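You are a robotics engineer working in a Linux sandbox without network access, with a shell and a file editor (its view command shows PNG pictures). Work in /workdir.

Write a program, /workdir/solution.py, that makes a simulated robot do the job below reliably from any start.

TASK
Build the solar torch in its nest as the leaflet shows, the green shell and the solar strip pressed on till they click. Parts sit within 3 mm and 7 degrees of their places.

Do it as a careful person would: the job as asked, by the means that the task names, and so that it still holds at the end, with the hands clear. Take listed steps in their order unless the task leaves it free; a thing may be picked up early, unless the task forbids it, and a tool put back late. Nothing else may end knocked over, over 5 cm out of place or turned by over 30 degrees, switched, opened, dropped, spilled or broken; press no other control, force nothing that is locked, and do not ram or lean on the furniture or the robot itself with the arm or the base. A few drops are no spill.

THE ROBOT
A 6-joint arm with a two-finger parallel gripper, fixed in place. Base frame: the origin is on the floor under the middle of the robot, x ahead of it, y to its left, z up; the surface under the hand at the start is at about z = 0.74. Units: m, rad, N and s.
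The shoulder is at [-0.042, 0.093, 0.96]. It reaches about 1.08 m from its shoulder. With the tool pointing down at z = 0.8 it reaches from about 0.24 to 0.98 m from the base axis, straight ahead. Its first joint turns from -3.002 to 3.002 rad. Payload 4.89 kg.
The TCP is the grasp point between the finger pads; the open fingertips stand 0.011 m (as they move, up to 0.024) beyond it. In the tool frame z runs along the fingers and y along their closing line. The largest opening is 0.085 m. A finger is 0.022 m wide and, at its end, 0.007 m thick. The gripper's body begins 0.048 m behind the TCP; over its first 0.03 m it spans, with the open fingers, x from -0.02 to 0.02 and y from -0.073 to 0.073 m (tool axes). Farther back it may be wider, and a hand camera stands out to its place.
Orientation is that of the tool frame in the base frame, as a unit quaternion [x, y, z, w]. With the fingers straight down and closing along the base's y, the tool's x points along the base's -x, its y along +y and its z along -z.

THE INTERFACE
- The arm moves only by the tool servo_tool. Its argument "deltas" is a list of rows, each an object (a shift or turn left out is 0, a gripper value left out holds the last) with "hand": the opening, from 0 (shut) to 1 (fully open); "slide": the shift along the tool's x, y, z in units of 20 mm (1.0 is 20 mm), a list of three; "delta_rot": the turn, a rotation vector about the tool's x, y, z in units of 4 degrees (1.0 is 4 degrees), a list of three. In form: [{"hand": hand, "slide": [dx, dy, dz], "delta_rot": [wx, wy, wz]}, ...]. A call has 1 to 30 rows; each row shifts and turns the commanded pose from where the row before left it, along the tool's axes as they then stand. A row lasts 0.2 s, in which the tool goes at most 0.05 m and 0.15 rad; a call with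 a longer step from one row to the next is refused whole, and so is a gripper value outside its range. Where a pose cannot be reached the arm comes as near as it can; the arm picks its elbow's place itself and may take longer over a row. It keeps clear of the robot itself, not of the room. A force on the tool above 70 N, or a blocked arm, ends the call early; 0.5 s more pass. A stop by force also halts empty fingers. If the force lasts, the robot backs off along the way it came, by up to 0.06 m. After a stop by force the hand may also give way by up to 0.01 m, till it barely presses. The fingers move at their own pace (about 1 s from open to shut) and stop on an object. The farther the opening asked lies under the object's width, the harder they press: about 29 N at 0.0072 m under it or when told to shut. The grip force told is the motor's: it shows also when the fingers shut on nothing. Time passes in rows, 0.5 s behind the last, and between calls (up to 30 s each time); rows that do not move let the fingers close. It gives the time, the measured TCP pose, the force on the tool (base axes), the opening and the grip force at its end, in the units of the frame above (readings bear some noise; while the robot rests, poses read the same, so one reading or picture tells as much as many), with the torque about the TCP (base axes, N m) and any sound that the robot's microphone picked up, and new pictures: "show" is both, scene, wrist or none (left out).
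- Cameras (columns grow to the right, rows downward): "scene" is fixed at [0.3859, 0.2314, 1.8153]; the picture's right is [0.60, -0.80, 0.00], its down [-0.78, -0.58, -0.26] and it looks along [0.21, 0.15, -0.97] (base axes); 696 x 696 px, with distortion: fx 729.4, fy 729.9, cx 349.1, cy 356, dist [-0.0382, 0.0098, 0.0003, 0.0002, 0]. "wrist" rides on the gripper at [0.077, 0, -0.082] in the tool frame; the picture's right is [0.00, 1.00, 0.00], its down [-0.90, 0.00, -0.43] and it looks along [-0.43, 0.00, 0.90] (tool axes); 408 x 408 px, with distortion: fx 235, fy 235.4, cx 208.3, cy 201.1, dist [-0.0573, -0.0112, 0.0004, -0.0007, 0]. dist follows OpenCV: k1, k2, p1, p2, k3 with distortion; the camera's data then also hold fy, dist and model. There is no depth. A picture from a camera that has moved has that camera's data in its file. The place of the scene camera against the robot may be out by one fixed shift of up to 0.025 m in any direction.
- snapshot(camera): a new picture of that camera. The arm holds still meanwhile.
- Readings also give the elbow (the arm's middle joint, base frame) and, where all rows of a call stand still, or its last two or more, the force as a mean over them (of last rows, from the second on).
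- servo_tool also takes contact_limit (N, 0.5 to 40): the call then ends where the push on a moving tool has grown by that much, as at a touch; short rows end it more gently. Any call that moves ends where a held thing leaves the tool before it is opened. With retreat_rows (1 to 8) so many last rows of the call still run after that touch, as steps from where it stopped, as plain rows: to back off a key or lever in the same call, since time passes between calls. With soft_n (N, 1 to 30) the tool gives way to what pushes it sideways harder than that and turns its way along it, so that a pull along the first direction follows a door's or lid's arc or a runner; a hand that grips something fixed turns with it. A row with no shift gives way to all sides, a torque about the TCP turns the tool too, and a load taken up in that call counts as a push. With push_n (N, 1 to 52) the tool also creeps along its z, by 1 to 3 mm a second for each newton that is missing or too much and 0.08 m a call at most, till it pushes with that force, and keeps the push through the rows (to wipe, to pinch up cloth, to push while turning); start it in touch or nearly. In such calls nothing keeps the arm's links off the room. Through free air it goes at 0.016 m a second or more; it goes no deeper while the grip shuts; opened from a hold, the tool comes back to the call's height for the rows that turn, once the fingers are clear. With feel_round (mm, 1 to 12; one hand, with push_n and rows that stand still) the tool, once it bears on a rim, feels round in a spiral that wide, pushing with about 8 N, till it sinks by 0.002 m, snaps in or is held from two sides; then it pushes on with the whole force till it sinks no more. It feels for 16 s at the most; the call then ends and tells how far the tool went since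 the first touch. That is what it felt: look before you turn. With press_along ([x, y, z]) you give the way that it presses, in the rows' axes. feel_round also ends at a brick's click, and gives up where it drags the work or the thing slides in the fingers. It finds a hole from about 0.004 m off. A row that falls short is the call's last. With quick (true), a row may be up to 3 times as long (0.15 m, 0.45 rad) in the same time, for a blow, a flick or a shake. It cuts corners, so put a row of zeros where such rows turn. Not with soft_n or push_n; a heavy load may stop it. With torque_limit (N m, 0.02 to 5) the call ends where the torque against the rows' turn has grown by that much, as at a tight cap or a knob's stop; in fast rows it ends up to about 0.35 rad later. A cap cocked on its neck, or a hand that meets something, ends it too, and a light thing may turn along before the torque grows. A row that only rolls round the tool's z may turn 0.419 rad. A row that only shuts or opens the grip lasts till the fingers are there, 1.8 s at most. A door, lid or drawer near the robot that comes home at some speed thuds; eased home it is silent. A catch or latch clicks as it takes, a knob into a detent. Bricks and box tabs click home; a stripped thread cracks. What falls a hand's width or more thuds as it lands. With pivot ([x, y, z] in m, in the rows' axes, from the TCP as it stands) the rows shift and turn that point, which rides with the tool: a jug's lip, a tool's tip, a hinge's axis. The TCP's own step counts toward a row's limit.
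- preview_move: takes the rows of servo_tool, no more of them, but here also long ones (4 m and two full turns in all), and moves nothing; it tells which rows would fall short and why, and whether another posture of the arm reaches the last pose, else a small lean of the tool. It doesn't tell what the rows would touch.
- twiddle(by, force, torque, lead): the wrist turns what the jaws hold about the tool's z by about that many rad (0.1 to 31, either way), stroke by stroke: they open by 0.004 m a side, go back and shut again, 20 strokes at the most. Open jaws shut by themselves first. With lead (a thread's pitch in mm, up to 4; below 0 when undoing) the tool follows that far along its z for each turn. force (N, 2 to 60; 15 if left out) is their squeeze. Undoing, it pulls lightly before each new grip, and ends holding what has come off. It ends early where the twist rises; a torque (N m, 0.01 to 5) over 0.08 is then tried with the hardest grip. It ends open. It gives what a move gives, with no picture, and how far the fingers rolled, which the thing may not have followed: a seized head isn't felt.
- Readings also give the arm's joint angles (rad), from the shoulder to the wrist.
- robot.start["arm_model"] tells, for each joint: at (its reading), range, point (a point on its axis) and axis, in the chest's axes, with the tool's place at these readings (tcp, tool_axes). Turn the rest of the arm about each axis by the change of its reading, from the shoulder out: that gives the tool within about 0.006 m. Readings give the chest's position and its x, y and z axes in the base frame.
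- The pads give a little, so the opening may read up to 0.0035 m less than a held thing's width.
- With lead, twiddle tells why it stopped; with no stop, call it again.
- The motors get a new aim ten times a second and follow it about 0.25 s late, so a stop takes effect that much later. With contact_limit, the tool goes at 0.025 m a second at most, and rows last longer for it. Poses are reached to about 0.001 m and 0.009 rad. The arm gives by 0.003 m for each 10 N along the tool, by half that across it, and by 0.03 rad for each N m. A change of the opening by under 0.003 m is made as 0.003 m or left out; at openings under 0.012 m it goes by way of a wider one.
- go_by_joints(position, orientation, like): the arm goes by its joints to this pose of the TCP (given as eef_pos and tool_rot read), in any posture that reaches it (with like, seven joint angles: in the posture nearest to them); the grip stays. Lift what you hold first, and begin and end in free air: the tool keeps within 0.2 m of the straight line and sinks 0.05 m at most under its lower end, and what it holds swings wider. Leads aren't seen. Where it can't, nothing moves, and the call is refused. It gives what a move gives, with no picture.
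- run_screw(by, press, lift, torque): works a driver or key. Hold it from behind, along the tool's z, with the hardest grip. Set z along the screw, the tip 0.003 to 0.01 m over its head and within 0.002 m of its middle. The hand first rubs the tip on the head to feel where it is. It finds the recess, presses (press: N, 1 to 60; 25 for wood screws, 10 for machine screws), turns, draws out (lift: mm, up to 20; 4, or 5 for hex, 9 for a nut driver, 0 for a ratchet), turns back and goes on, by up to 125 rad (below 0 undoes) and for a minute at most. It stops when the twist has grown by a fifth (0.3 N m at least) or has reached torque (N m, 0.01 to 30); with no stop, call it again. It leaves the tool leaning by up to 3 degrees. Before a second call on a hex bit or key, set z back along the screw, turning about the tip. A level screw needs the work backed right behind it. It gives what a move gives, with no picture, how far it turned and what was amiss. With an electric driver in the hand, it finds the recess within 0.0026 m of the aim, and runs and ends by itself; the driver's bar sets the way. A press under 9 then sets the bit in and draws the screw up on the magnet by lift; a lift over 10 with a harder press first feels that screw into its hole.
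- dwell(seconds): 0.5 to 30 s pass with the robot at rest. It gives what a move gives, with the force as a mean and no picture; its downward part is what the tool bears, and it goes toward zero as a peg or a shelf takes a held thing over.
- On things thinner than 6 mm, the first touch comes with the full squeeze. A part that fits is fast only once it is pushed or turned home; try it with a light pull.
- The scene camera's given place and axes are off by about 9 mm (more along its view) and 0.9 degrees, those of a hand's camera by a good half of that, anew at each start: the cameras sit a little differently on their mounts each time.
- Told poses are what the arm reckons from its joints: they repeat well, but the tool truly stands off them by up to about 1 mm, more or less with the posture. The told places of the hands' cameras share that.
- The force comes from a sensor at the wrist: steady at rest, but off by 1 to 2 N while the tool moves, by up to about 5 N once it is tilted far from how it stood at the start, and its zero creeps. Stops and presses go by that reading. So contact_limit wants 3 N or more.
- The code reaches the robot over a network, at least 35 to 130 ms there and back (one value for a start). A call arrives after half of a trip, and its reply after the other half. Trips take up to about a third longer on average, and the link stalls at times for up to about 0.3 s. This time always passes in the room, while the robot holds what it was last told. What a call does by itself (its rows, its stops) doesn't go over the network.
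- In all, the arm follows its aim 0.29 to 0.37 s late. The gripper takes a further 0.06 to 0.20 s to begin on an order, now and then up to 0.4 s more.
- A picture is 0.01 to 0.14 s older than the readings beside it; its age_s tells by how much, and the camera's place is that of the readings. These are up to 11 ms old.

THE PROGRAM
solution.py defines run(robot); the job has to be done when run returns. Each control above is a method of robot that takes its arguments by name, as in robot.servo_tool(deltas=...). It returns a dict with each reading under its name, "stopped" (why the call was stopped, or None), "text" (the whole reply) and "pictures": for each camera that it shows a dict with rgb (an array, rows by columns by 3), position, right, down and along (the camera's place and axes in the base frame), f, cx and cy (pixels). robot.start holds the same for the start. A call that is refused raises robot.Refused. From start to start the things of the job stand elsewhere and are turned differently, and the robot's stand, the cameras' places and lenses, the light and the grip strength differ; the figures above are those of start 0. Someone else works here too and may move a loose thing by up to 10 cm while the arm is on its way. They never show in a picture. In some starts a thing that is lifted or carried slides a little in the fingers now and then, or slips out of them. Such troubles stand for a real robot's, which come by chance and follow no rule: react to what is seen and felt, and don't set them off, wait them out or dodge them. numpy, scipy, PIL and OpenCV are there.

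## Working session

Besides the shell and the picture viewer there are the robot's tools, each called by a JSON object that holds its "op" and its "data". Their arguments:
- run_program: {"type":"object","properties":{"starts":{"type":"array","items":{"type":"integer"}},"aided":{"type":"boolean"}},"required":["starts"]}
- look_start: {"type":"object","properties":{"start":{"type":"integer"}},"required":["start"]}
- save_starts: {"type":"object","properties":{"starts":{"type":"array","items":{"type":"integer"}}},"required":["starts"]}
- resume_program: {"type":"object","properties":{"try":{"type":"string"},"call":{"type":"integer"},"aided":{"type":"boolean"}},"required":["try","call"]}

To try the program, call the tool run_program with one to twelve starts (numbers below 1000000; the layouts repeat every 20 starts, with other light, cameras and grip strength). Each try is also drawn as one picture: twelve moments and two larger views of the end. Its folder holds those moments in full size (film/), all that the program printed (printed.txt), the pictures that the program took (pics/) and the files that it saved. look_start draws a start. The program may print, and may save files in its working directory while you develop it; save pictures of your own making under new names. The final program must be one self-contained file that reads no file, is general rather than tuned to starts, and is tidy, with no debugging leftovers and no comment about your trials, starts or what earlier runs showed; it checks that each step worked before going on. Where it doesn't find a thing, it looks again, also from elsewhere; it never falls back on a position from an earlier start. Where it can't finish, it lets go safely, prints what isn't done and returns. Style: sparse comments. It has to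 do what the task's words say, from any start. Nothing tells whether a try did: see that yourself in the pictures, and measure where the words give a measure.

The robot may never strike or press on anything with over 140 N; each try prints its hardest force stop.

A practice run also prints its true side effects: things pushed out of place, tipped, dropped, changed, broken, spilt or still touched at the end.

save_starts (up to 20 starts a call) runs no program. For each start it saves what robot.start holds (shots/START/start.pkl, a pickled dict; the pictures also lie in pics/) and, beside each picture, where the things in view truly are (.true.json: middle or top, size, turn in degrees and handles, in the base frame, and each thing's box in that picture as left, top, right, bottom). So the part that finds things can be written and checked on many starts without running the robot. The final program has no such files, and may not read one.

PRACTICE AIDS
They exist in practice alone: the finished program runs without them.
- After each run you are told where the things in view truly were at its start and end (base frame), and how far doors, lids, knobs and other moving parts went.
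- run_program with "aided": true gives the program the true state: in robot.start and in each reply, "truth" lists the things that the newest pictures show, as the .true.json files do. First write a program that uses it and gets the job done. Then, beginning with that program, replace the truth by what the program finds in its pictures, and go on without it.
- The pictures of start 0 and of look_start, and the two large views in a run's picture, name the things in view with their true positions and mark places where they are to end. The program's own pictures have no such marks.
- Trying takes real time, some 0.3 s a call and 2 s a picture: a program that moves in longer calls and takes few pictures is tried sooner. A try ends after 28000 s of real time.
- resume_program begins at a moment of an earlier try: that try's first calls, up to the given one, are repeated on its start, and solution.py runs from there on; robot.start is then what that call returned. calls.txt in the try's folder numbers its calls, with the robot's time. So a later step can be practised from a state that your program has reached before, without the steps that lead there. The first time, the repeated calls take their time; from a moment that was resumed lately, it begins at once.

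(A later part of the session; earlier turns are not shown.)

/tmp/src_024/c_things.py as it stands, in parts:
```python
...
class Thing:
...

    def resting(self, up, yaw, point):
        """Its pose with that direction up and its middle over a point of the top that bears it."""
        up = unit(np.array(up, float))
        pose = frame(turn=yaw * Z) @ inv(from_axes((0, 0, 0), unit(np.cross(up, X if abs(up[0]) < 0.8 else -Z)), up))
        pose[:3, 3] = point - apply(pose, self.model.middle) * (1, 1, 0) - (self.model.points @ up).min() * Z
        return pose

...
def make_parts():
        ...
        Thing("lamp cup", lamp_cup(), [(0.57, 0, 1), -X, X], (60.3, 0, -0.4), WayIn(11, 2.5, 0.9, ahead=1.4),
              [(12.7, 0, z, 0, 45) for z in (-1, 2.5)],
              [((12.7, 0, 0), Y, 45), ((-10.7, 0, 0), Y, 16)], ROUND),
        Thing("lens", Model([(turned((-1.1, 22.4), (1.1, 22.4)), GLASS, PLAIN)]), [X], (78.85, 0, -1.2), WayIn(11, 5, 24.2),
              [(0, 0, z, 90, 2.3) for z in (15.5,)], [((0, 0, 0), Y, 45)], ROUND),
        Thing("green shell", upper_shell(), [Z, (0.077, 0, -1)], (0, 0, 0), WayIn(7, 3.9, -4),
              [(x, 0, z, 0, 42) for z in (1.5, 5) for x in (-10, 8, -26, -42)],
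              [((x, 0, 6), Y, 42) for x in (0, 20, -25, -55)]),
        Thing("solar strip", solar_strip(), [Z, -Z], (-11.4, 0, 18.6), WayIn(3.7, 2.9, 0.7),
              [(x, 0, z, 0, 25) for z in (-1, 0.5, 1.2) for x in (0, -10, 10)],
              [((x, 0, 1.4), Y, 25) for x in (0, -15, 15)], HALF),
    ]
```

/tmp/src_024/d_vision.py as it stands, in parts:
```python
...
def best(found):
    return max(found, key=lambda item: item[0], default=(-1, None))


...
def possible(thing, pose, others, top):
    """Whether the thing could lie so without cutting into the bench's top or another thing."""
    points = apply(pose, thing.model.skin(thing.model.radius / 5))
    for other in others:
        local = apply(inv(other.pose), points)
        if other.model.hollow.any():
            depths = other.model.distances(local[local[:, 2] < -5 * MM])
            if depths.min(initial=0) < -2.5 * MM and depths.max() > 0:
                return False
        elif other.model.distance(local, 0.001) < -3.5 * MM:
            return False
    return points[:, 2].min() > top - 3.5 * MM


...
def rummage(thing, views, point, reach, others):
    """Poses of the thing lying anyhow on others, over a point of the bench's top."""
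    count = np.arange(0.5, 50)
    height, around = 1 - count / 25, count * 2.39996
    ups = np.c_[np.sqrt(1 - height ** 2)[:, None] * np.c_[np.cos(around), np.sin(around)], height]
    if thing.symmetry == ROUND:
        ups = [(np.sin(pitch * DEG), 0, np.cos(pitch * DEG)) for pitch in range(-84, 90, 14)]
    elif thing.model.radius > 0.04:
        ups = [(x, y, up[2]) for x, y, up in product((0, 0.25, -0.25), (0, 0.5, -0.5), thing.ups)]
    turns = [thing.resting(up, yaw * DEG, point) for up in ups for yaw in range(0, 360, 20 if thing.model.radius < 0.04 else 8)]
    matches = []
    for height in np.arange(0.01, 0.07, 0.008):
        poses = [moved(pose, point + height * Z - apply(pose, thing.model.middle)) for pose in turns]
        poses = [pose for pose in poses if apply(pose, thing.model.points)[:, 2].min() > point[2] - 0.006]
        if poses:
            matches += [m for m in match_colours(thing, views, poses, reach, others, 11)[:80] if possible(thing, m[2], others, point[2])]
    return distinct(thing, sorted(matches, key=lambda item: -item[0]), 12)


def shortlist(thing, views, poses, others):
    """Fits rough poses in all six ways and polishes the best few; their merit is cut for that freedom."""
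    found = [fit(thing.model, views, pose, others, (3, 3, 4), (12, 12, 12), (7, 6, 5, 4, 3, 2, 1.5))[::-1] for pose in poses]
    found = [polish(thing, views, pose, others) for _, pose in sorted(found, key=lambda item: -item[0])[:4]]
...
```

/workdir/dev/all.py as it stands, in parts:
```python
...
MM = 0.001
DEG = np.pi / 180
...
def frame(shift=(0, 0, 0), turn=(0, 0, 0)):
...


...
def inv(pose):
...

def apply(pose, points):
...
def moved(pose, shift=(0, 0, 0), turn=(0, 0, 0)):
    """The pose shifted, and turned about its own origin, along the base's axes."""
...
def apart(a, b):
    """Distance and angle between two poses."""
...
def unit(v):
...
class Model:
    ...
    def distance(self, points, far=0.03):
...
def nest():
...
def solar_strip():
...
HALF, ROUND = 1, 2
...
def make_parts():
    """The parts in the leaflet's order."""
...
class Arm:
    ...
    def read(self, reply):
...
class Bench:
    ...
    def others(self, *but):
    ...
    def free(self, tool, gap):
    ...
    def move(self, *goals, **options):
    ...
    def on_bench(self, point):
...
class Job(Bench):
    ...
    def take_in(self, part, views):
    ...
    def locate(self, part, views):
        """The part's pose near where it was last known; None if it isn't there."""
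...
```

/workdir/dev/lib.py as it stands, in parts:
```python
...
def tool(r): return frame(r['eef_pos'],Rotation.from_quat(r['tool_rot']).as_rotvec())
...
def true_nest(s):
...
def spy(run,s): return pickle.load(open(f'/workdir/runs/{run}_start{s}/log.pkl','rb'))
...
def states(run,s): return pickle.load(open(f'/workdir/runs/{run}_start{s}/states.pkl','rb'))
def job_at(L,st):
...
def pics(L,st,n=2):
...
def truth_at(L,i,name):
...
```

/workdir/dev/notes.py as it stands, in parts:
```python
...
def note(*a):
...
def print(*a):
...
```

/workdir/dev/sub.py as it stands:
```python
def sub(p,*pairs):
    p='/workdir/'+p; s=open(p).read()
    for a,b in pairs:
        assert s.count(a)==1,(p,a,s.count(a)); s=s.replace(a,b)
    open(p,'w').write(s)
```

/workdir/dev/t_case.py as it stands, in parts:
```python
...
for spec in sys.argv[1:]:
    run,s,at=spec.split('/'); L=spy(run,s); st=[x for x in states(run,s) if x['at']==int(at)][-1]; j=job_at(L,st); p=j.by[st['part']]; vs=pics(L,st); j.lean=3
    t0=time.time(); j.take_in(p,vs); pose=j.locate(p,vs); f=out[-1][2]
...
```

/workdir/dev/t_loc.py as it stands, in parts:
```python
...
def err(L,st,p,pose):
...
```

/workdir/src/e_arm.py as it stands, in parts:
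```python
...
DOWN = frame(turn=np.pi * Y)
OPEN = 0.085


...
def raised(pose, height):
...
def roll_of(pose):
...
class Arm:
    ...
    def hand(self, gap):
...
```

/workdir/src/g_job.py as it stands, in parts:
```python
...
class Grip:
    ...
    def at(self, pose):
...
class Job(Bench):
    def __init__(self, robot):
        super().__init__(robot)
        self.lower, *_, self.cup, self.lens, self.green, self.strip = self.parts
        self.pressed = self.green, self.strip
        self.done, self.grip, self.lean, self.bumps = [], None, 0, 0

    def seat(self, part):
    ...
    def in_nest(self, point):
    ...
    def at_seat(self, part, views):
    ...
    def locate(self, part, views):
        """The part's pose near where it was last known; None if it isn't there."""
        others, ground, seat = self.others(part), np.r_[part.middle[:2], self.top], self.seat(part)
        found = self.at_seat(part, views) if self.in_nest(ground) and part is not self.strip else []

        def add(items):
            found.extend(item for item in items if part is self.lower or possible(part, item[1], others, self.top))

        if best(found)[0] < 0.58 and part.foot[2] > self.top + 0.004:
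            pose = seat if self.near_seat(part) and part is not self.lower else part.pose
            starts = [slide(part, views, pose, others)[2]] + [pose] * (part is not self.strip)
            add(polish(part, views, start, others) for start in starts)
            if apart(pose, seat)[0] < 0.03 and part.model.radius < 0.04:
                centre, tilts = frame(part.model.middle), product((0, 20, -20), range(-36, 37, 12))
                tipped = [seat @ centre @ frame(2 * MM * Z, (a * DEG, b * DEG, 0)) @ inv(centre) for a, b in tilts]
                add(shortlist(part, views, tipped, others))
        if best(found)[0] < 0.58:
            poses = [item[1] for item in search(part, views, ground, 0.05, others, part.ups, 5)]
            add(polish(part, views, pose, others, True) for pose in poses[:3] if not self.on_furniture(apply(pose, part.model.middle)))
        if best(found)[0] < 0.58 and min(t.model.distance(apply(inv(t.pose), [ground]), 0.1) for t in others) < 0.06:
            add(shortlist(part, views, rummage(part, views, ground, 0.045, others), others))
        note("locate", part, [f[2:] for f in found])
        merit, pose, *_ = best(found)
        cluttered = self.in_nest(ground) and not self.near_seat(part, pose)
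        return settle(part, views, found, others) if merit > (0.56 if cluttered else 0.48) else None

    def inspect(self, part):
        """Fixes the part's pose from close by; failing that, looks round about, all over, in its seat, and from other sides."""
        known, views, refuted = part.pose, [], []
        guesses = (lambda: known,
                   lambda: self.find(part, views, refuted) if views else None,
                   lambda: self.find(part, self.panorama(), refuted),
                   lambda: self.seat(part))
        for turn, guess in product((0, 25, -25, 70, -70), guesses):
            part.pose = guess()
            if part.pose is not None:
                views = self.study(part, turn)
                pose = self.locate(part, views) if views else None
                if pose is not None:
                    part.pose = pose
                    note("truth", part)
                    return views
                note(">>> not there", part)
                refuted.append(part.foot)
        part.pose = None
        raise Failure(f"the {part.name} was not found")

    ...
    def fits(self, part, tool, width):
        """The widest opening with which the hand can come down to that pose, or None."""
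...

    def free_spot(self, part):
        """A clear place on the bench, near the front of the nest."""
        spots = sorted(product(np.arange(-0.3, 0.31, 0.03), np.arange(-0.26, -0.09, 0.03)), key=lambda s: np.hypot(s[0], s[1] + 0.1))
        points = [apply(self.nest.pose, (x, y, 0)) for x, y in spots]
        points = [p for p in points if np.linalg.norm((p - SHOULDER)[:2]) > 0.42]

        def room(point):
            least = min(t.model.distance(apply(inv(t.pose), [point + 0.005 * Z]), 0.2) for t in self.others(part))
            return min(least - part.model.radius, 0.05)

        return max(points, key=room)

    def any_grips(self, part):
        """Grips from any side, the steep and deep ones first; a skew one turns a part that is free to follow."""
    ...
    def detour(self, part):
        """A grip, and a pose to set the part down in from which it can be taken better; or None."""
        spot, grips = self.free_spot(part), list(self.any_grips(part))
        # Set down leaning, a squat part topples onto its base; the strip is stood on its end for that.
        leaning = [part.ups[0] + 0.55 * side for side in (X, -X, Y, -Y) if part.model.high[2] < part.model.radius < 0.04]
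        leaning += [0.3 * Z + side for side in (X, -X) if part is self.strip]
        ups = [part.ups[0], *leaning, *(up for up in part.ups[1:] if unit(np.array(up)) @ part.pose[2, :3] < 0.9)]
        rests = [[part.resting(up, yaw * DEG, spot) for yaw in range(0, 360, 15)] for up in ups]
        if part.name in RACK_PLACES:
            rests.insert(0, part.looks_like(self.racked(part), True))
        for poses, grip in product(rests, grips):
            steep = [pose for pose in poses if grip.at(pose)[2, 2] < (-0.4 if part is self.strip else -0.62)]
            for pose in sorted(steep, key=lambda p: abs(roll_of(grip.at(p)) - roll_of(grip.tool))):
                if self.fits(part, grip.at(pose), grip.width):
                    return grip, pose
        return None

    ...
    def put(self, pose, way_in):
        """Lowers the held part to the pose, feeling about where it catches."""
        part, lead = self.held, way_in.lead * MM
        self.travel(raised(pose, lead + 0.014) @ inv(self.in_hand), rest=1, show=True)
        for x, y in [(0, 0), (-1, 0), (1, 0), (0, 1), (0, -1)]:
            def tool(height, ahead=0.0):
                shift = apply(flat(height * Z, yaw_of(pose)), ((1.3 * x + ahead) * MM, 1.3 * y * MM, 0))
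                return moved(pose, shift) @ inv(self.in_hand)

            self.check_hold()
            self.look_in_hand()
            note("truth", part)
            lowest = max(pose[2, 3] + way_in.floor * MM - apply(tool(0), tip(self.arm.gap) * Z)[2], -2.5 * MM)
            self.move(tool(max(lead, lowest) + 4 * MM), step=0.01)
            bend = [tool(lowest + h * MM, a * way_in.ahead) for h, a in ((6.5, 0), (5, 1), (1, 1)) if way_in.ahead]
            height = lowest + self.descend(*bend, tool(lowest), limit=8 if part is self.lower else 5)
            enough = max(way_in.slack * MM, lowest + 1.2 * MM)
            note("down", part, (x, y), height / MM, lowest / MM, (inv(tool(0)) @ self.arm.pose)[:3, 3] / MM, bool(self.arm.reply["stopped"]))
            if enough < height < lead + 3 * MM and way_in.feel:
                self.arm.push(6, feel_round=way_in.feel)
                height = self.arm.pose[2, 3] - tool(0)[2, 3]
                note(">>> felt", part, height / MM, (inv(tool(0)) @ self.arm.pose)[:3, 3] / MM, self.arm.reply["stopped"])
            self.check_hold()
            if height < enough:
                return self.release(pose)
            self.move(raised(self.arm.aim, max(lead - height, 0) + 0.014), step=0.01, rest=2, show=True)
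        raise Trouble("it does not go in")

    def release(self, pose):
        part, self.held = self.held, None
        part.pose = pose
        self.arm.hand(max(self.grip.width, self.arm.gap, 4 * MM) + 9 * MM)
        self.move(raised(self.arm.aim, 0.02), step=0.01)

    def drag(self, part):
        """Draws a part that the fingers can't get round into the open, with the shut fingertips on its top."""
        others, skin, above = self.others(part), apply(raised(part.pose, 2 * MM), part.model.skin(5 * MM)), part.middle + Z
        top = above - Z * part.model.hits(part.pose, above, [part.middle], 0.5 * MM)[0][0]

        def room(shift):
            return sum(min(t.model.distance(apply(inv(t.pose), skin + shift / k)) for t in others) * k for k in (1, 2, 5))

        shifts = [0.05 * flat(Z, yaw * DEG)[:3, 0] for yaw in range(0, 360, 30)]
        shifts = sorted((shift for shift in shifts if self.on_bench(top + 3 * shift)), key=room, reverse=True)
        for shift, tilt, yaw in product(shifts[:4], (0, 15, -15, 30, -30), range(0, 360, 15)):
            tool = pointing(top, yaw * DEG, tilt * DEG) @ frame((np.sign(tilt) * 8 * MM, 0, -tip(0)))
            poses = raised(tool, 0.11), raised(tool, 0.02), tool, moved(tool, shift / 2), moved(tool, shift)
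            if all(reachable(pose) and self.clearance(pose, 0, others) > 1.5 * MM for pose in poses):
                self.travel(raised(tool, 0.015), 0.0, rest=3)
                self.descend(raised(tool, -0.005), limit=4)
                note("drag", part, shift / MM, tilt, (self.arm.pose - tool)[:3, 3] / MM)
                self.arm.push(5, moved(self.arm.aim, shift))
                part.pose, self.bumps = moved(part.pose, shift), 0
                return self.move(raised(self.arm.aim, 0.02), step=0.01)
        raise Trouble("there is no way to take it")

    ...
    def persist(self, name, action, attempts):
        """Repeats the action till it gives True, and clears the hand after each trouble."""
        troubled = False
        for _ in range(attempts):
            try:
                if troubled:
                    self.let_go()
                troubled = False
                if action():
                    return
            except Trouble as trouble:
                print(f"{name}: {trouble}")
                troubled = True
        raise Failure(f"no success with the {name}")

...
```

View /tmp/see.png

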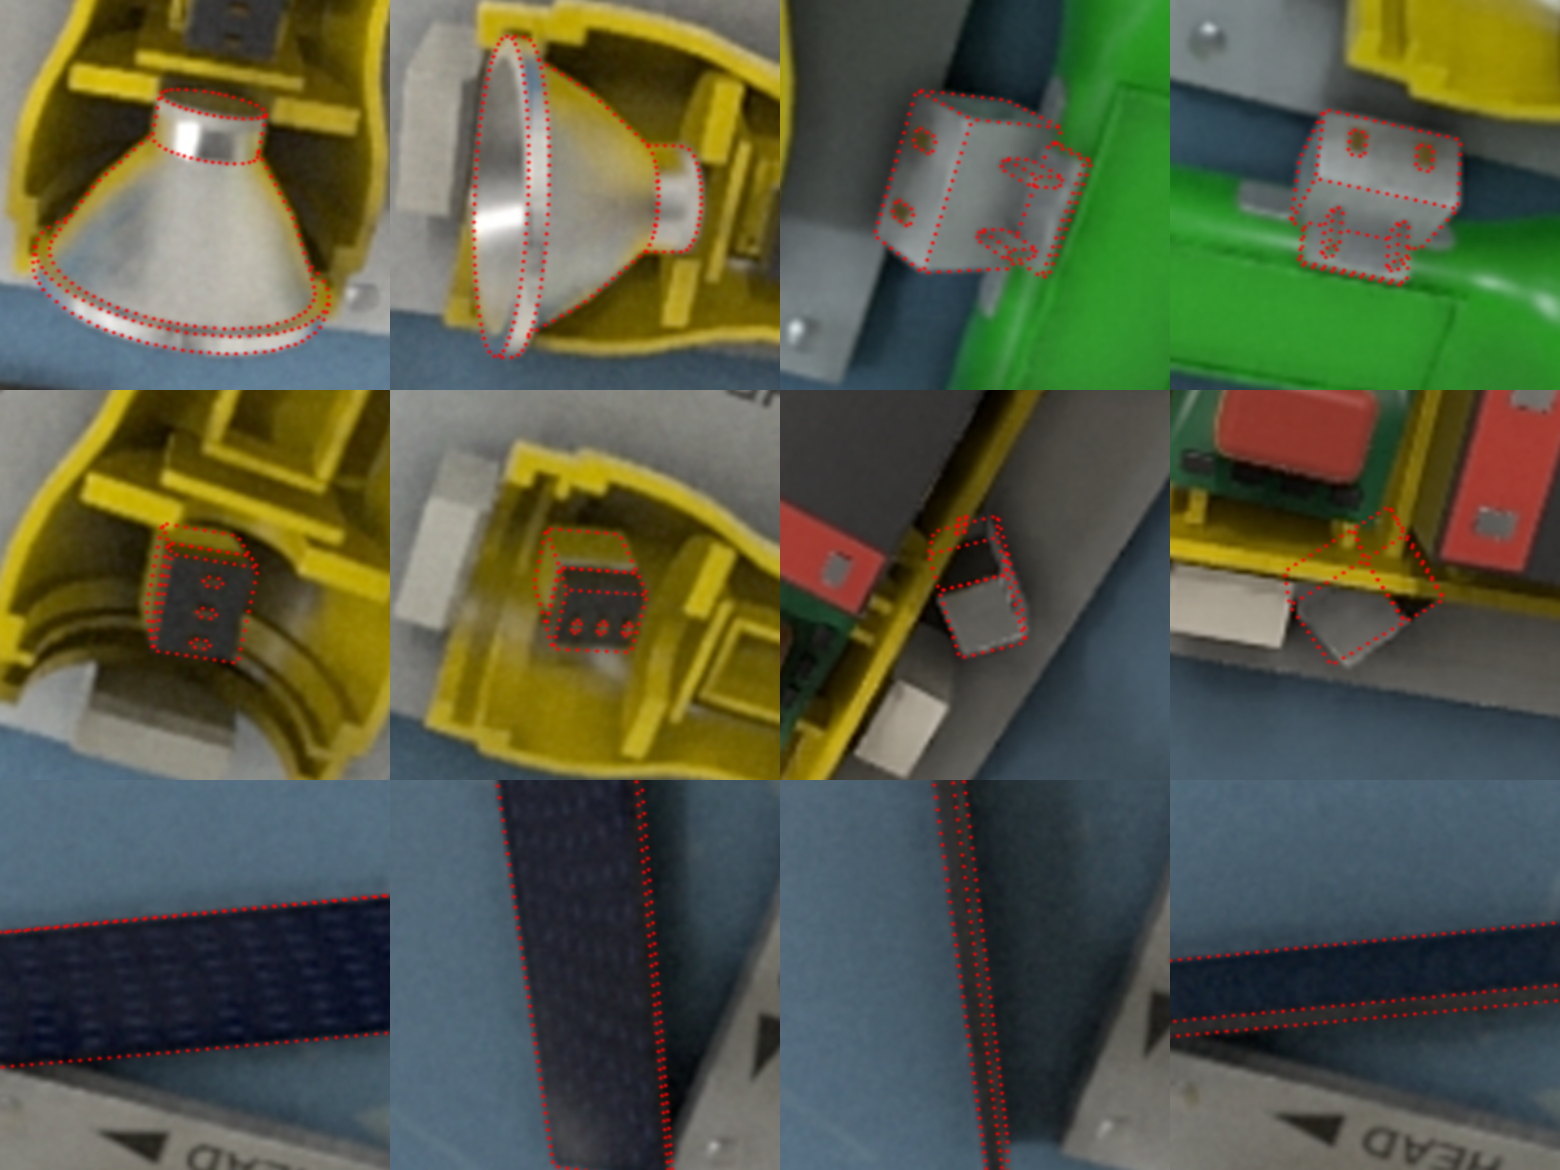

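```bash
cd /workdir/dev; python3 - <<'E'
from lib import *
for run in ('023','024'):
    L=spy(run,63); N=true_nest(63); last=None
    for i,(n,k,r) in enumerate(L[:20] if run=='024' else L[:18]):
        t=[t for t in r.get('truth') or [] if t['name']=='upper shell']
        T=inv(N)@tool(r)
        print(run,i,n,len(k.get('deltas',[])),np.round(T[:3,3]/MM),T[:3,2].round(2),'gap %.1f'%(r['finger_gap']/MM),np.round(r['ft_force'],1),(np.round(apply(inv(N),t[0]['centre'])/MM),t[0]['yaw'],t[0]['tilt']) if t else None,r.get('heard'))
E
```

```text
023 0 start 0 [-161.   24.  117.] [ 0.  0. -1.] gap 84.7 [ 0.4 -0.4 -0.1] (array([-156.,   61.,    9.]), -36.0, 176) None
023 1 servo_tool 6 [-161.   24.  118.] [-0. -0. -1.] gap 84.7 [ 0.3 -0.4  0.3] (array([-156.,   61.,    9.]), -36.0, 176) None
023 2 servo_tool 19 [-145.   17.  117.] [-0.01 -0.   -1.  ] gap 84.7 [1.  0.3 0.4] (array([-156.,   61.,    9.]), -36.0, 176) None
023 3 servo_tool 1 [-145.   17.  117.] [-0.01 -0.   -1.  ] gap 84.7 [0.9 0.4 0.3] (array([-156.,   61.,    9.]), -36.0, 176) None
023 4 servo_tool 17 [-151.   68.   63.] [-0.36 -0.49 -0.79] gap 55.9 [0.3 0.4 0.6] (array([-156.,   61.,    9.]), -36.0, 176) None
023 5 servo_tool 9 [-151.   67.   27.] [-0.37 -0.49 -0.79] gap 55.9 [0.9 1.1 0.9] (array([-156.,   61.,    9.]), -36.0, 176) None
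023 6 servo_tool 1 [-150.   68.   28.] [-0.37 -0.49 -0.79] gap 36.9 [0.4 1.6 4.8] (array([-155.,   61.,    9.]), -36.0, 176) None
023 7 servo_tool 2 [-151.   68.   52.] [-0.37 -0.49 -0.79] gap 36.9 [0.8 0.2 0.3] (array([-155.,   61.,   34.]), -36.0, 176) None
023 8 servo_tool 30 [  10. -178.  142.] [ 0.77 -0.31 -0.56] gap 36.9 [ 1.  -0.4  1.3] (array([  28., -182.,  135.]), 5.0, 87) None
023 9 servo_tool 8 [  42. -224.  111.] [ 0.87 -0.23 -0.43] gap 36.9 [ 0.6 -0.5  2.2] (array([  60., -230.,  107.]), 75.0, 74) None
023 10 servo_tool 1 [  42. -224.  101.] [ 0.87 -0.23 -0.43] gap 36.9 [ 0.3 -0.7  2.4] (array([  60., -230.,   97.]), 75.0, 74) None
023 11 servo_tool 5 [  42. -224.   88.] [ 0.87 -0.23 -0.43] gap 36.9 [ 0.9 -0.8  2.4] (array([  60., -230.,   85.]), 75.0, 73) None
023 12 servo_tool 1 [  42. -224.   88.] [ 0.87 -0.23 -0.43] gap 51.7 [ 0.6 -0.3  1.3] (array([  48., -226.,   82.]), 74.0, 65) None
023 13 servo_tool 3 [  42. -224.  108.] [ 0.87 -0.23 -0.43] gap 51.7 [ 0.8 -0.6  1.2] (array([  55., -228.,   84.]), 75.0, 70) None
023 14 servo_tool 3 [  42. -224.  209.] [ 0.87 -0.23 -0.43] gap 51.7 [ 0.3 -0.7  1. ] (array([  36., -224.,  169.]), -103.0, 95) None
023 15 servo_tool 16 [  49. -226.  188.] [-0.   -0.01 -1.  ] gap 85.1 [1.1 0.1 0.8] (array([ 118., -231.,    9.]), -106.0, 176) None
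023 16 servo_tool 19 [  58. -240.  188.] [-0. -0. -1.] gap 85.1 [1.2 0.  0.5] (array([ 118., -231.,    9.]), -106.0, 176) None
023 17 servo_tool 1 [  58. -240.  188.] [-0. -0. -1.] gap 85.1 [1.3 0.2 0.6] (array([ 118., -231.,    9.]), -106.0, 176) None
024 0 start 0 [-161.   24.  117.] [ 0.  0. -1.] gap 84.7 [ 0.4 -0.4 -0.1] (array([-156.,   61.,    9.]), -36.0, 176) None
024 1 servo_tool 6 [-161.   24.  118.] [-0. -0. -1.] gap 84.7 [ 0.3 -0.4  0.3] (array([-156.,   61.,    9.]), -36.0, 176) None
024 2 servo_tool 19 [-145.   17.  117.] [-0.01 -0.   -1.  ] gap 84.7 [1.2 0.2 0.1] (array([-156.,   61.,    9.]), -36.0, 176) None
024 3 servo_tool 1 [-145.   17.  117.] [-0.01 -0.   -1.  ] gap 84.7 [0.9 0.4 0. ] (array([-156.,   61.,    9.]), -36.0, 176) None
024 4 servo_tool 17 [-151.   67.   63.] [-0.37 -0.49 -0.79] gap 55.9 [0.1 0.8 1.6] (array([-156.,   61.,    9.]), -36.0, 176) None
024 5 servo_tool 9 [-150.   68.   27.] [-0.37 -0.49 -0.79] gap 55.9 [0.1 1.3 1.5] (array([-156.,   61.,    9.]), -36.0, 176) None
024 6 servo_tool 1 [-151.   68.   28.] [-0.37 -0.49 -0.79] gap 36.9 [-0.2  1.7  4.7] (array([-156.,   60.,    9.]), -36.0, 176) None
024 7 servo_tool 2 [-151.   68.   53.] [-0.37 -0.49 -0.79] gap 36.9 [0.6 1.5 0.9] (array([-156.,   60.,   34.]), -36.0, 176) None
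024 8 servo_tool 30 [  10. -178.  142.] [ 0.77 -0.31 -0.56] gap 36.9 [ 0.8 -0.1  1.2] (array([  28., -183.,  134.]), 4.0, 88) None
024 9 servo_tool 8 [  42. -224.  111.] [ 0.87 -0.23 -0.43] gap 36.9 [ 1.3 -1.3  1.4] (array([  60., -230.,  107.]), 74.0, 73) None
024 10 servo_tool 1 [  42. -224.  102.] [ 0.87 -0.23 -0.43] gap 36.9 [ 0.4 -0.4  1.6] (array([  60., -230.,   98.]), 74.0, 73) None
024 11 servo_tool 5 [  42. -224.   89.] [ 0.87 -0.23 -0.43] gap 36.9 [ 1.5 -0.6  2. ] (array([  60., -230.,   84.]), 74.0, 73) None
024 12 servo_tool 1 [  42. -224.   89.] [ 0.87 -0.23 -0.43] gap 51.3 [ 1.1 -0.4  1.3] (array([  48., -227.,   82.]), 75.0, 65) None
024 13 servo_tool 11 [ -41. -202.  129.] [ 0.87 -0.24 -0.43] gap 51.7 [ 0.8 -1.2  1.5] (array([ -44., -202.,   90.]), -103.0, 93) None
024 14 servo_tool 3 [ -40. -202.  131.] [ 0.87 -0.24 -0.43] gap 51.7 [ 0.7 -0.9  1.4] (array([ -44., -202.,   91.]), -103.0, 93) None
024 15 servo_tool 2 [ -40. -202.  131.] [ 0.87 -0.24 -0.43] gap 51.7 [ 0.7 -0.9  1.4] (array([ -44., -202.,   92.]), -103.0, 93) None
024 16 servo_tool 17 [  -4. -172.   91.] [ 0.92 -0.33 -0.23] gap 68.4 [  55.8 -103.1 -120.2] (array([  36., -222.,    9.]), -104.0, 176) None
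024 17 servo_tool 3 [  96. -176.  155.] [ 0.83 -0.52 -0.2 ] gap 69.5 [ 18.6 -65.7   4.4] (array([  36., -222.,    9.]), -104.0, 176) None
024 18 servo_tool 2 [ 100. -182.   89.] [ 0.82 -0.55 -0.14] gap 62.7 [  0.2 -18.2 -34.1] (array([  36., -222.,    9.]), -104.0, 176) None
024 19 servo_tool 24 [ 112. -179.   82.] [ 0.81 -0.57 -0.13] gap 68.0 [-0.2 -7.9 -0.7] (array([  36., -222.,    9.]), -104.0, 176) None
```

```bash
cd /workdir; grep -h "leaflet" runs/025_*/notes.txt | sed 's/.*\]\] \[\[/[[/' | head -12; python3 - <<'E'
import sys; sys.path.insert(0,'dev')
from sub import sub
sub('src/g_job.py',
('''        self.done, self.grip, self.lean, self.bumps = [], None, 0, 0
''','''        self.done, self.grip, self.lean, self.bumps, self.astray = [], None, 0, 0, False
'''),
('''        found = self.at_seat(part, views) if self.in_nest(ground) and part is not self.strip else []

''','''        found = self.at_seat(part, views) if self.in_nest(ground) and part is not self.strip else []
        enough = 0.8 if self.astray else 0.58

'''),
('''        if best(found)[0] < 0.58 and part.foot[2] > self.top + 0.004:''','''        if best(found)[0] < enough and part.foot[2] > self.top + 0.004:'''),
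('''            if apart(pose, seat)[0] < 0.03 and part.model.radius < 0.04:
                centre, tilts = frame(part.model.middle), product((0, 20, -20), range(-36, 37, 12))
                tipped = [seat @ centre @ frame(2 * MM * Z, (a * DEG, b * DEG, 0)) @ inv(centre) for a, b in tilts]
                add(shortlist(part, views, tipped, others))
        if best(found)[0] < 0.58:
''','''        if best(found)[0] < enough and np.linalg.norm((part.middle - seat[:3, 3])[:2]) < 0.03 and part.model.radius < 0.04:
            centre, tilts = frame(part.model.middle), product((0, 5, -5), (0, 20, -20), range(-36, 37, 12))
            tipped = [seat @ centre @ frame((x * MM, 0, 2 * MM), (a * DEG, b * DEG, 0)) @ inv(centre) for x, a, b in tilts]
            add(shortlist(part, views, tipped, others))
        if best(found)[0] < enough:
'''),
('''        if best(found)[0] < 0.58 and min(t.model''','''        if best(found)[0] < enough and min(t.model'''),
('''                    part.pose = pose
                    note("truth", part)
''','''                    part.pose, self.astray = pose, False
                    note("truth", part)
'''),
('''    def free_spot(self, part):
''','''    def room(self, part, point):
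        """How far a point of the bench's top is from the other things; none beyond its edges."""
        return self.on_bench(point) * min(t.model.distance(apply(inv(t.pose), [point + 0.005 * Z]), 0.2) for t in self.others(part))

    def free_spot(self, part):
'''),
('''
        def room(point):
            least = min(t.model.distance(apply(inv(t.pose), [point + 0.005 * Z]), 0.2) for t in self.others(part))
            return min(least - part.model.radius, 0.05)

        return max(points, key=room)
''','''        return max(points, key=lambda point: min(self.room(part, point), part.model.radius + 0.05))

    def can_topple(self, part, tool):
        """Whether a part stood on its end has room to fall after the hand, as that backs away."""
        foot, back = np.r_[tool[:2, 3], self.top], -unit(tool[:3, 2] * (1, 1, 0))
        return self.free(tool @ BACK_OFF, OPEN) and all(self.room(part, foot + k * part.model.radius * back) > 0.04 for k in (1, 1.6, 2.2))
'''),
('''        # Set down leaning, a squat part topples onto its base; the strip is stood on its end for that.
        leaning = [part.ups[0] + 0.55 * side for side in (X, -X, Y, -Y) if part.model.high[2] < part.model.radius < 0.04]
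        leaning += [0.3 * Z + side for side in (X, -X) if part is self.strip]
''','''        # Set down leaning, a squat part topples onto its base; a long one is stood on its end for that.
        leaning = [part.ups[0] + 0.55 * side for side in (X, -X, Y, -Y) if part.model.high[2] < part.model.radius]
        leaning = [0.3 * Z + X, 0.3 * Z - X] if part.model.radius > 0.04 else leaning
'''),
('''            steep = [pose for pose in poses if grip.at(pose)[2, 2] < (-0.4 if part is self.strip else -0.62)]
            for pose in sorted(steep, key=lambda p: abs(roll_of(grip.at(p)) - roll_of(grip.tool))):
                if self.fits(part, grip.at(pose), grip.width):
''','''            steep = [pose for pose in poses if grip.at(pose)[2, 2] < (-0.4 if part.on_end(pose) else -0.62)]
            for pose in sorted(steep, key=lambda p: abs(roll_of(grip.at(p)) - roll_of(grip.tool))):
                if self.fits(part, grip.at(pose), grip.width) and (not part.on_end(pose) or self.can_topple(part, grip.at(pose))):
'''),
('''                note(">>> felt", part, height / MM, (inv(tool(0)) @ self.arm.pose)[:3, 3] / MM, self.arm.reply["stopped"])
''','''                note(">>> felt", part, height / MM, (inv(tool(0)) @ self.arm.pose)[:3, 3] / MM, self.arm.reply["stopped"])
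                self.move(raised(self.arm.aim, max(lowest - height, 0)), rest=2)
'''),
('''        self.arm.hand(max(self.grip.width, self.arm.gap, 4 * MM) + 9 * MM)
''','''        self.arm.hand(OPEN if part.on_end(pose) else max(self.grip.width, self.arm.gap, 4 * MM) + 9 * MM)
        if part.on_end(pose):
            self.move(self.arm.aim @ BACK_OFF, step=0.01)
'''),
('''                part.pose, self.bumps = moved(part.pose, shift), 0
''','''                part.pose, self.bumps, self.astray = moved(part.pose, shift), 0, True
'''),
('''                troubled = True
''','''                troubled = self.astray = True
'''))
sub('src/e_arm.py',('''OPEN = 0.085
''','''BACK_OFF = frame(-0.1 * Z)
OPEN = 0.085
'''))
sub('src/c_things.py',('''    def resting(self, up, yaw, point):
''','''    def on_end(self, pose):
        return self.model.radius > 0.04 and abs(pose[2, 0]) > 0.9

    def resting(self, up, yaw, point):
'''),
('solar_strip(), [Z, -Z]','solar_strip(), [Z, -Z, Y]'))
sub('src/d_vision.py',('''        elif other.model.distance(local, 0.001) < -3.5 * MM:''','''        elif other.model.distance(local, 0.001) < -(6 if other.seat else 3.5) * MM:'''))
E
dev/build.sh; cd dev; sed -i 's/j.lean=3$/j.lean=3; j.astray=True/' t_case.py; (python3 t_case.py 025/75/114 025/66/56 025/68/128 025/65/157 > /tmp/a.txt 2>&1 &  python3 t_case.py 025/72/206 025/74/213 025/74/222 020/63/178 > /tmp/b.txt 2>&1; wait); cat /tmp/a.txt /tmp/b.txt
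```

```text
[[-0.59 -0.38] [0.588 0.402]]
[[-0.59 -0.38] [0.592 0.406]]
[[-0.59 -0.39] [0.599 0.406]]
[[-0.59 -0.38] [0.593 0.407]]
[[-0.6 -0.39] [0.6 0.408]]
[[-0.6 -0.39] [0.606 0.414]]
[[-0.60 -0.39] [0.607 0.415]]
[[-0.59 -0.38] [0.594 0.402]]
[[-0.6 -0.39] [0.6 0.413]]
[[-0.6 -0.38] [0.601 0.409]]
[[-0.59 -0.38] [0.592 0.4]]
[[-0.59 -0.38] [0.594 0.407]]
025/75/114 lamp cup [-0.8  -0.26  0.38] -5 1 0.38/0.42 0.34/0.44 0.42/0.46 0.82/0.53 0.82/0.53 0.82/0.53 0.82/0.54 direct at [65. -0. 40.] 8s
025/66/56 pin block none 0.00/0.00 0.00/0.00 0.00/0.00 0.15/0.03 0.30/0.34 0.36/0.29 0.31/0.39 0.29/0.42 find (array([-4.32, -0.52, -1.37]), np.float64(172.5982595765363), np.float64(31.914249185423543))
025/68/128 switch none 0.40/0.00 0.39/0.00 0.33/0.00 0.27/0.00 0.27/0.00 0.27/0.00 find (array([ 97.14,  -5.59, -19.34]), np.float64(-34.061076801800894), np.float64(77.00194027363663))
025/65/157 green shell [0.6  0.93 0.51] 0 -0 0.45/0.00 0.45/0.00 0.45/0.00 0.65/0.60 0.30/0.63 0.25/0.60 detour at [-118.  113.   10.] 16s
025/72/206 switch none 0.42/0.00 0.46/0.00 0.34/0.00 0.28/0.00 find None
Traceback (most recent call last):
  File "/workdir/dev/t_case.py", line 6, in <module>
    t0=time.time(); j.take_in(p,vs); pose=j.locate(p,vs); f=out[-1][2]
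                                          ~~~~~~~~^^^^^^
  File "/workdir/dev/all.py", line 1316, in locate
    add(shortlist(part, views, rummage(part, views, ground, 0.045, others), others))
                               ~~~~~~~^^^^^^^^^^^^^^^^^^^^^^^^^^^^^^^^^^^^
  File "/workdir/dev/all.py", line 860, in rummage
    return distinct(thing, sorted(matches, key=lambda item: -item[0]), 12)
  File "/workdir/dev/all.py", line 761, in distinct
    if len(kept) < count and all(turn > 35 * DEG or shift > 0.5 * thing.model.radius for shift, turn in gaps):
                             ~~~^^^^^^^^^^^^^^^^^^^^^^^^^^^^^^^^^^^^^^^^^^^^^^^^^^^^^^^^^^^^^^^^^^^^^^^^^^^^^
  File "/workdir/dev/all.py", line 761, in <genexpr>
    if len(kept) < count and all(turn > 35 * DEG or shift > 0.5 * thing.model.radius for shift, turn in gaps):
                                                                                                        ^^^^
  File "/workdir/dev/all.py", line 760, in <genexpr>
    gaps = (apart(thing.like(pose, other), other) for other in kept)
            ~~~~~^^^^^^^^^^^^^^^^^^^^^^^^^^^^^^^^
  File "/workdir/dev/all.py", line 67, in apart
    return np.linalg.norm(a[:3, 3] - b[:3, 3]), np.linalg.norm(turn_of(inv(a) @ b))
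                                                               ~~~~~~~^^^^^^^^^^^^
  File "/workdir/dev/all.py", line 58, in turn_of
    return Rotation.from_matrix(pose[:3, :3]).as_rotvec()
           ~~~~~~~~~~~~~~~~~~~~^^^^^^^^^^^^^^
  File "scipy/spatial/transform/_rotation.pyx", line 1143, in scipy.spatial.transform._rotation.Rotation.from_matrix
ValueError: Non-positive determinant (left-handed or null coordinate frame) in rotation matrix 0: [[0. 0. 0.]
 [0. 0. 0.]
 [0. 0. 0.]].
```

```bash
cd /workdir; python3 - <<'E'
import sys; sys.path.insert(0,'dev')
from sub import sub
sub('src/d_vision.py',('''        ups = [(x, y, up[2]) for x, y, up in product((0, 0.25, -0.25), (0, 0.5, -0.5), thing.ups)]''',
'''        ups = [np.add(up, (x, y, 0)) for x, y, up in product((0, 0.25, -0.25), (0, 0.5, -0.5), thing.ups)]'''))
E
cd dev; cat > mkcases.py <<'E'
import sys; from lib import *
cases=[]
for run in ('017','018','019','020','025'):
  for d in sorted(glob.glob(f'/workdir/runs/{run}_start*')):
    s=int(d.split('start')[-1]); L=spy(run,s); seen=set()
    notes=open(d+'/notes.txt').read().splitlines()
    tr=[int(x.split()[0]) for x in notes if '>>>' in x and 'not there' not in x and 'felt' not in x or ' drag ' in x]
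    ok=[int(x.split()[0]) for x in notes if ' off seat ' in x]
    for st in states(run,s):
        if st['tag']!='inspect': continue
        at=st['at']; lt=max([t for t in tr if t<at],default=-1)
        if lt<0 or any(lt<o<at for o in ok): continue
        t=truth_at(L,at,st['part']); P=st['poses'][st['part']]
        p=next(q for q in make_parts() if q.name==st['part']) if False else None
        if t is None or P is None or np.linalg.norm((P[:3,3]-t['centre'])[:2])>.05: continue
        key=(st['part'],tuple(np.round(np.array(t['centre'])/.004)),round(t['tilt']/8))
        if key in seen: continue
        seen.add(key); cases.append(f'{run}/{s}/{at}')
print(len(cases)); open('cases.txt','w').write('\n'.join(cases)+'\n')
E
python3 mkcases.py; cat > t_reg2.py <<'E'
import sys,lib; from lib import *
from t_loc import err
out=[]; lib.note=lambda *a: out.append(a)
k,n,astray=int(sys.argv[1]),int(sys.argv[2]),int(sys.argv[3])
for spec in (sys.argv[4:] or open('cases.txt').read().split())[k::n]:
    run,s,at=spec.split('/'); L=spy(run,s); st=[x for x in states(run,s) if x['at']==int(at)][-1]; j=job_at(L,st); p=j.by[st['part']]; vs=pics(L,st); j.lean=3; j.astray=bool(astray)
    t=truth_at(L,st['at'],p.name); t0=time.time(); j.take_in(p,vs); pose=j.locate(p,vs); f=out[-1][2]
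    if pose is None: txt='NONE'
    else:
        e,y,ti=err(L,st,p,pose); bad=np.abs(e[:2]).max()>2.2 or abs(e[2])>3 or (abs(y)>6 and p.symmetry!=ROUND and abs(t['tilt']-90)>25) or (abs(ti)>7 and abs(ti+2*t['tilt']-180)>7); txt='%s %s %.0f %.0f'%('BAD' if bad else 'ok',e.round(1),y,ti)
    print(spec,p.name[:7],np.round(apply(inv(j.nest.pose),t['centre'])/MM),t['tilt'],txt,'m%.2f'%max([a[0]*np.interp(a[1],[.03,.15],[0,1])+.2*a[1] for a in f],default=0),'%.0fs'%(time.time()-t0),flush=True)
E
export OMP_NUM_THREADS=1 OPENBLAS_NUM_THREADS=1; (python3 t_reg2.py 0 2 1 > /tmp/r1a.txt 2>&1 & python3 t_reg2.py 1 2 1 > /tmp/r1b.txt 2>&1; wait); cat /tmp/r1?.txt | sort | grep -v " ok "; cat /tmp/r1?.txt | grep -c " ok "
```

```text
128
018/51/84 circuit [130.  -4.   8.] 180 BAD [ 0.4  0.1 -0.7] -179 -0 m0.76 10s
019/54/216 lens [182. -40.  30.] 98 BAD [ 0.2 -0.1  3.6] 1 -7 m0.63 3s
019/55/112 switch [-54. 151.   7.] 90 NONE m0.43 6s
019/57/127 lamp cu [269. -66.  22.] 66 NONE m0.39 6s
020/60/79 battery [80. 89. 11.] 180 BAD [-0.3 -0.3 -0.2] 180 -0 m0.80 19s
020/61/263 solar s [260.  14.   6.] 168 BAD [ 0.9  1.3 -6.1] 0 1 m0.78 22s
020/61/279 solar s [260.  16.   6.] 161 BAD [-0.7  0.6 -4.8] 1 19 m0.55 2s
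025/66/56 pin blo [67. 61. 14.] 58 NONE m0.42 9s
025/67/159 lens [80. -1. 40.] 88 BAD [-7.6  0.4  1. ] -61 5 m0.83 9s
025/68/128 switch [64. -2. 26.] 13 NONE m0.00 8s
025/72/128 battery [-32.  -9.  44.] 35 NONE m0.48 25s
025/72/206 switch [-12.  30.  16.] 90 NONE m0.00 7s
025/75/136 lens [79. -1. 49.] 79 BAD [-4.3  2.2 -5.4] -13 2 m0.68 8s
115
```

```bash
cd /workdir/dev; export OMP_NUM_THREADS=1 OPENBLAS_NUM_THREADS=1; (python3 t_reg2.py 0 2 0 > /tmp/r0a.txt 2>&1 & python3 t_reg2.py 1 2 0 > /tmp/r0b.txt 2>&1; wait); cat /tmp/r0?.txt | sort | grep -v " ok "; cat /tmp/r0?.txt | grep -c " ok "; python3 t_case.py 025/67/159; python3 t_true.py 025/67/159 019/55/112 019/57/127 020/61/279
```

```text
018/51/84 circuit [130.  -4.   8.] 180 BAD [ 0.4  0.1 -0.7] -179 -0 m0.76 2s
019/54/216 lens [182. -40.  30.] 98 BAD [ 0.2 -0.1  3.6] 1 -7 m0.63 3s
019/55/112 switch [-54. 151.   7.] 90 NONE m0.43 7s
019/57/127 lamp cu [269. -66.  22.] 66 NONE m0.39 6s
020/58/264 solar s [100. -68.   7.] 7 BAD [ 0.7  1.3 -5.1] 0 -7 m0.73 2s
020/60/79 battery [80. 89. 11.] 180 BAD [-0.3 -0.3 -0.2] 180 -0 m0.80 1s
020/61/263 solar s [260.  14.   6.] 168 BAD [-0.8 -1.3 -4.5] 1 12 m0.71 2s
020/61/279 solar s [260.  16.   6.] 161 BAD [-0.7  0.6 -4.8] 1 19 m0.55 2s
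025/66/56 pin blo [67. 61. 14.] 58 NONE m0.42 9s
025/68/128 switch [64. -2. 26.] 13 NONE m0.00 7s
025/72/128 battery [-32.  -9.  44.] 35 NONE m0.48 27s
025/72/206 switch [-12.  30.  16.] 90 NONE m0.00 8s
025/74/213 solar s [ 76. -78.   5.] 20 BAD [ 0.4  0.8 -2.8] -0 -20 m0.61 2s
025/75/136 lens [79. -1. 49.] 79 BAD [-4.3  2.2 -5.4] -13 2 m0.68 5s
114
025/67/159 lens [-7.6   0.38  0.95] -61 5 0.62/0.41 0.37/0.43 0.35/0.40 0.79/0.23 0.78/0.23 0.77/0.23 0.62/0.42 0.54/0.41 0.40/0.36 0.31/0.26 0.26/0.25 there is no way to take it at [72. -1. 41.] 9s
025/67/159 lens merit 0.70 q 0.62 share 0.41 (array([-1.72,  0.71,  0.07]), np.float64(-60.012000485007746), np.float64(1.7953744101748015)) possible True propped True colour 0.28
019/55/112 switch merit 0.70 q 0.60 share 0.50 (array([ 0.51, -1.54,  0.37]), np.float64(5.737789429014299), np.float64(-2.9044296172233572)) possible True propped False colour 0.22
019/57/127 lamp cup merit 0.80 q 0.69 share 0.55 (array([-0.5 , -0.2 , -0.76]), np.float64(-31.057462102936995), np.float64(-0.09016060500027834)) possible True propped True colour 0.27
020/61/279 solar strip merit 0.73 q 0.58 share 0.75 (array([ 0.4 , -0.58, -0.45]), np.float64(0.5499933476911707), np.float64(-0.4329946127312212)) possible True propped True colour 0.58
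```

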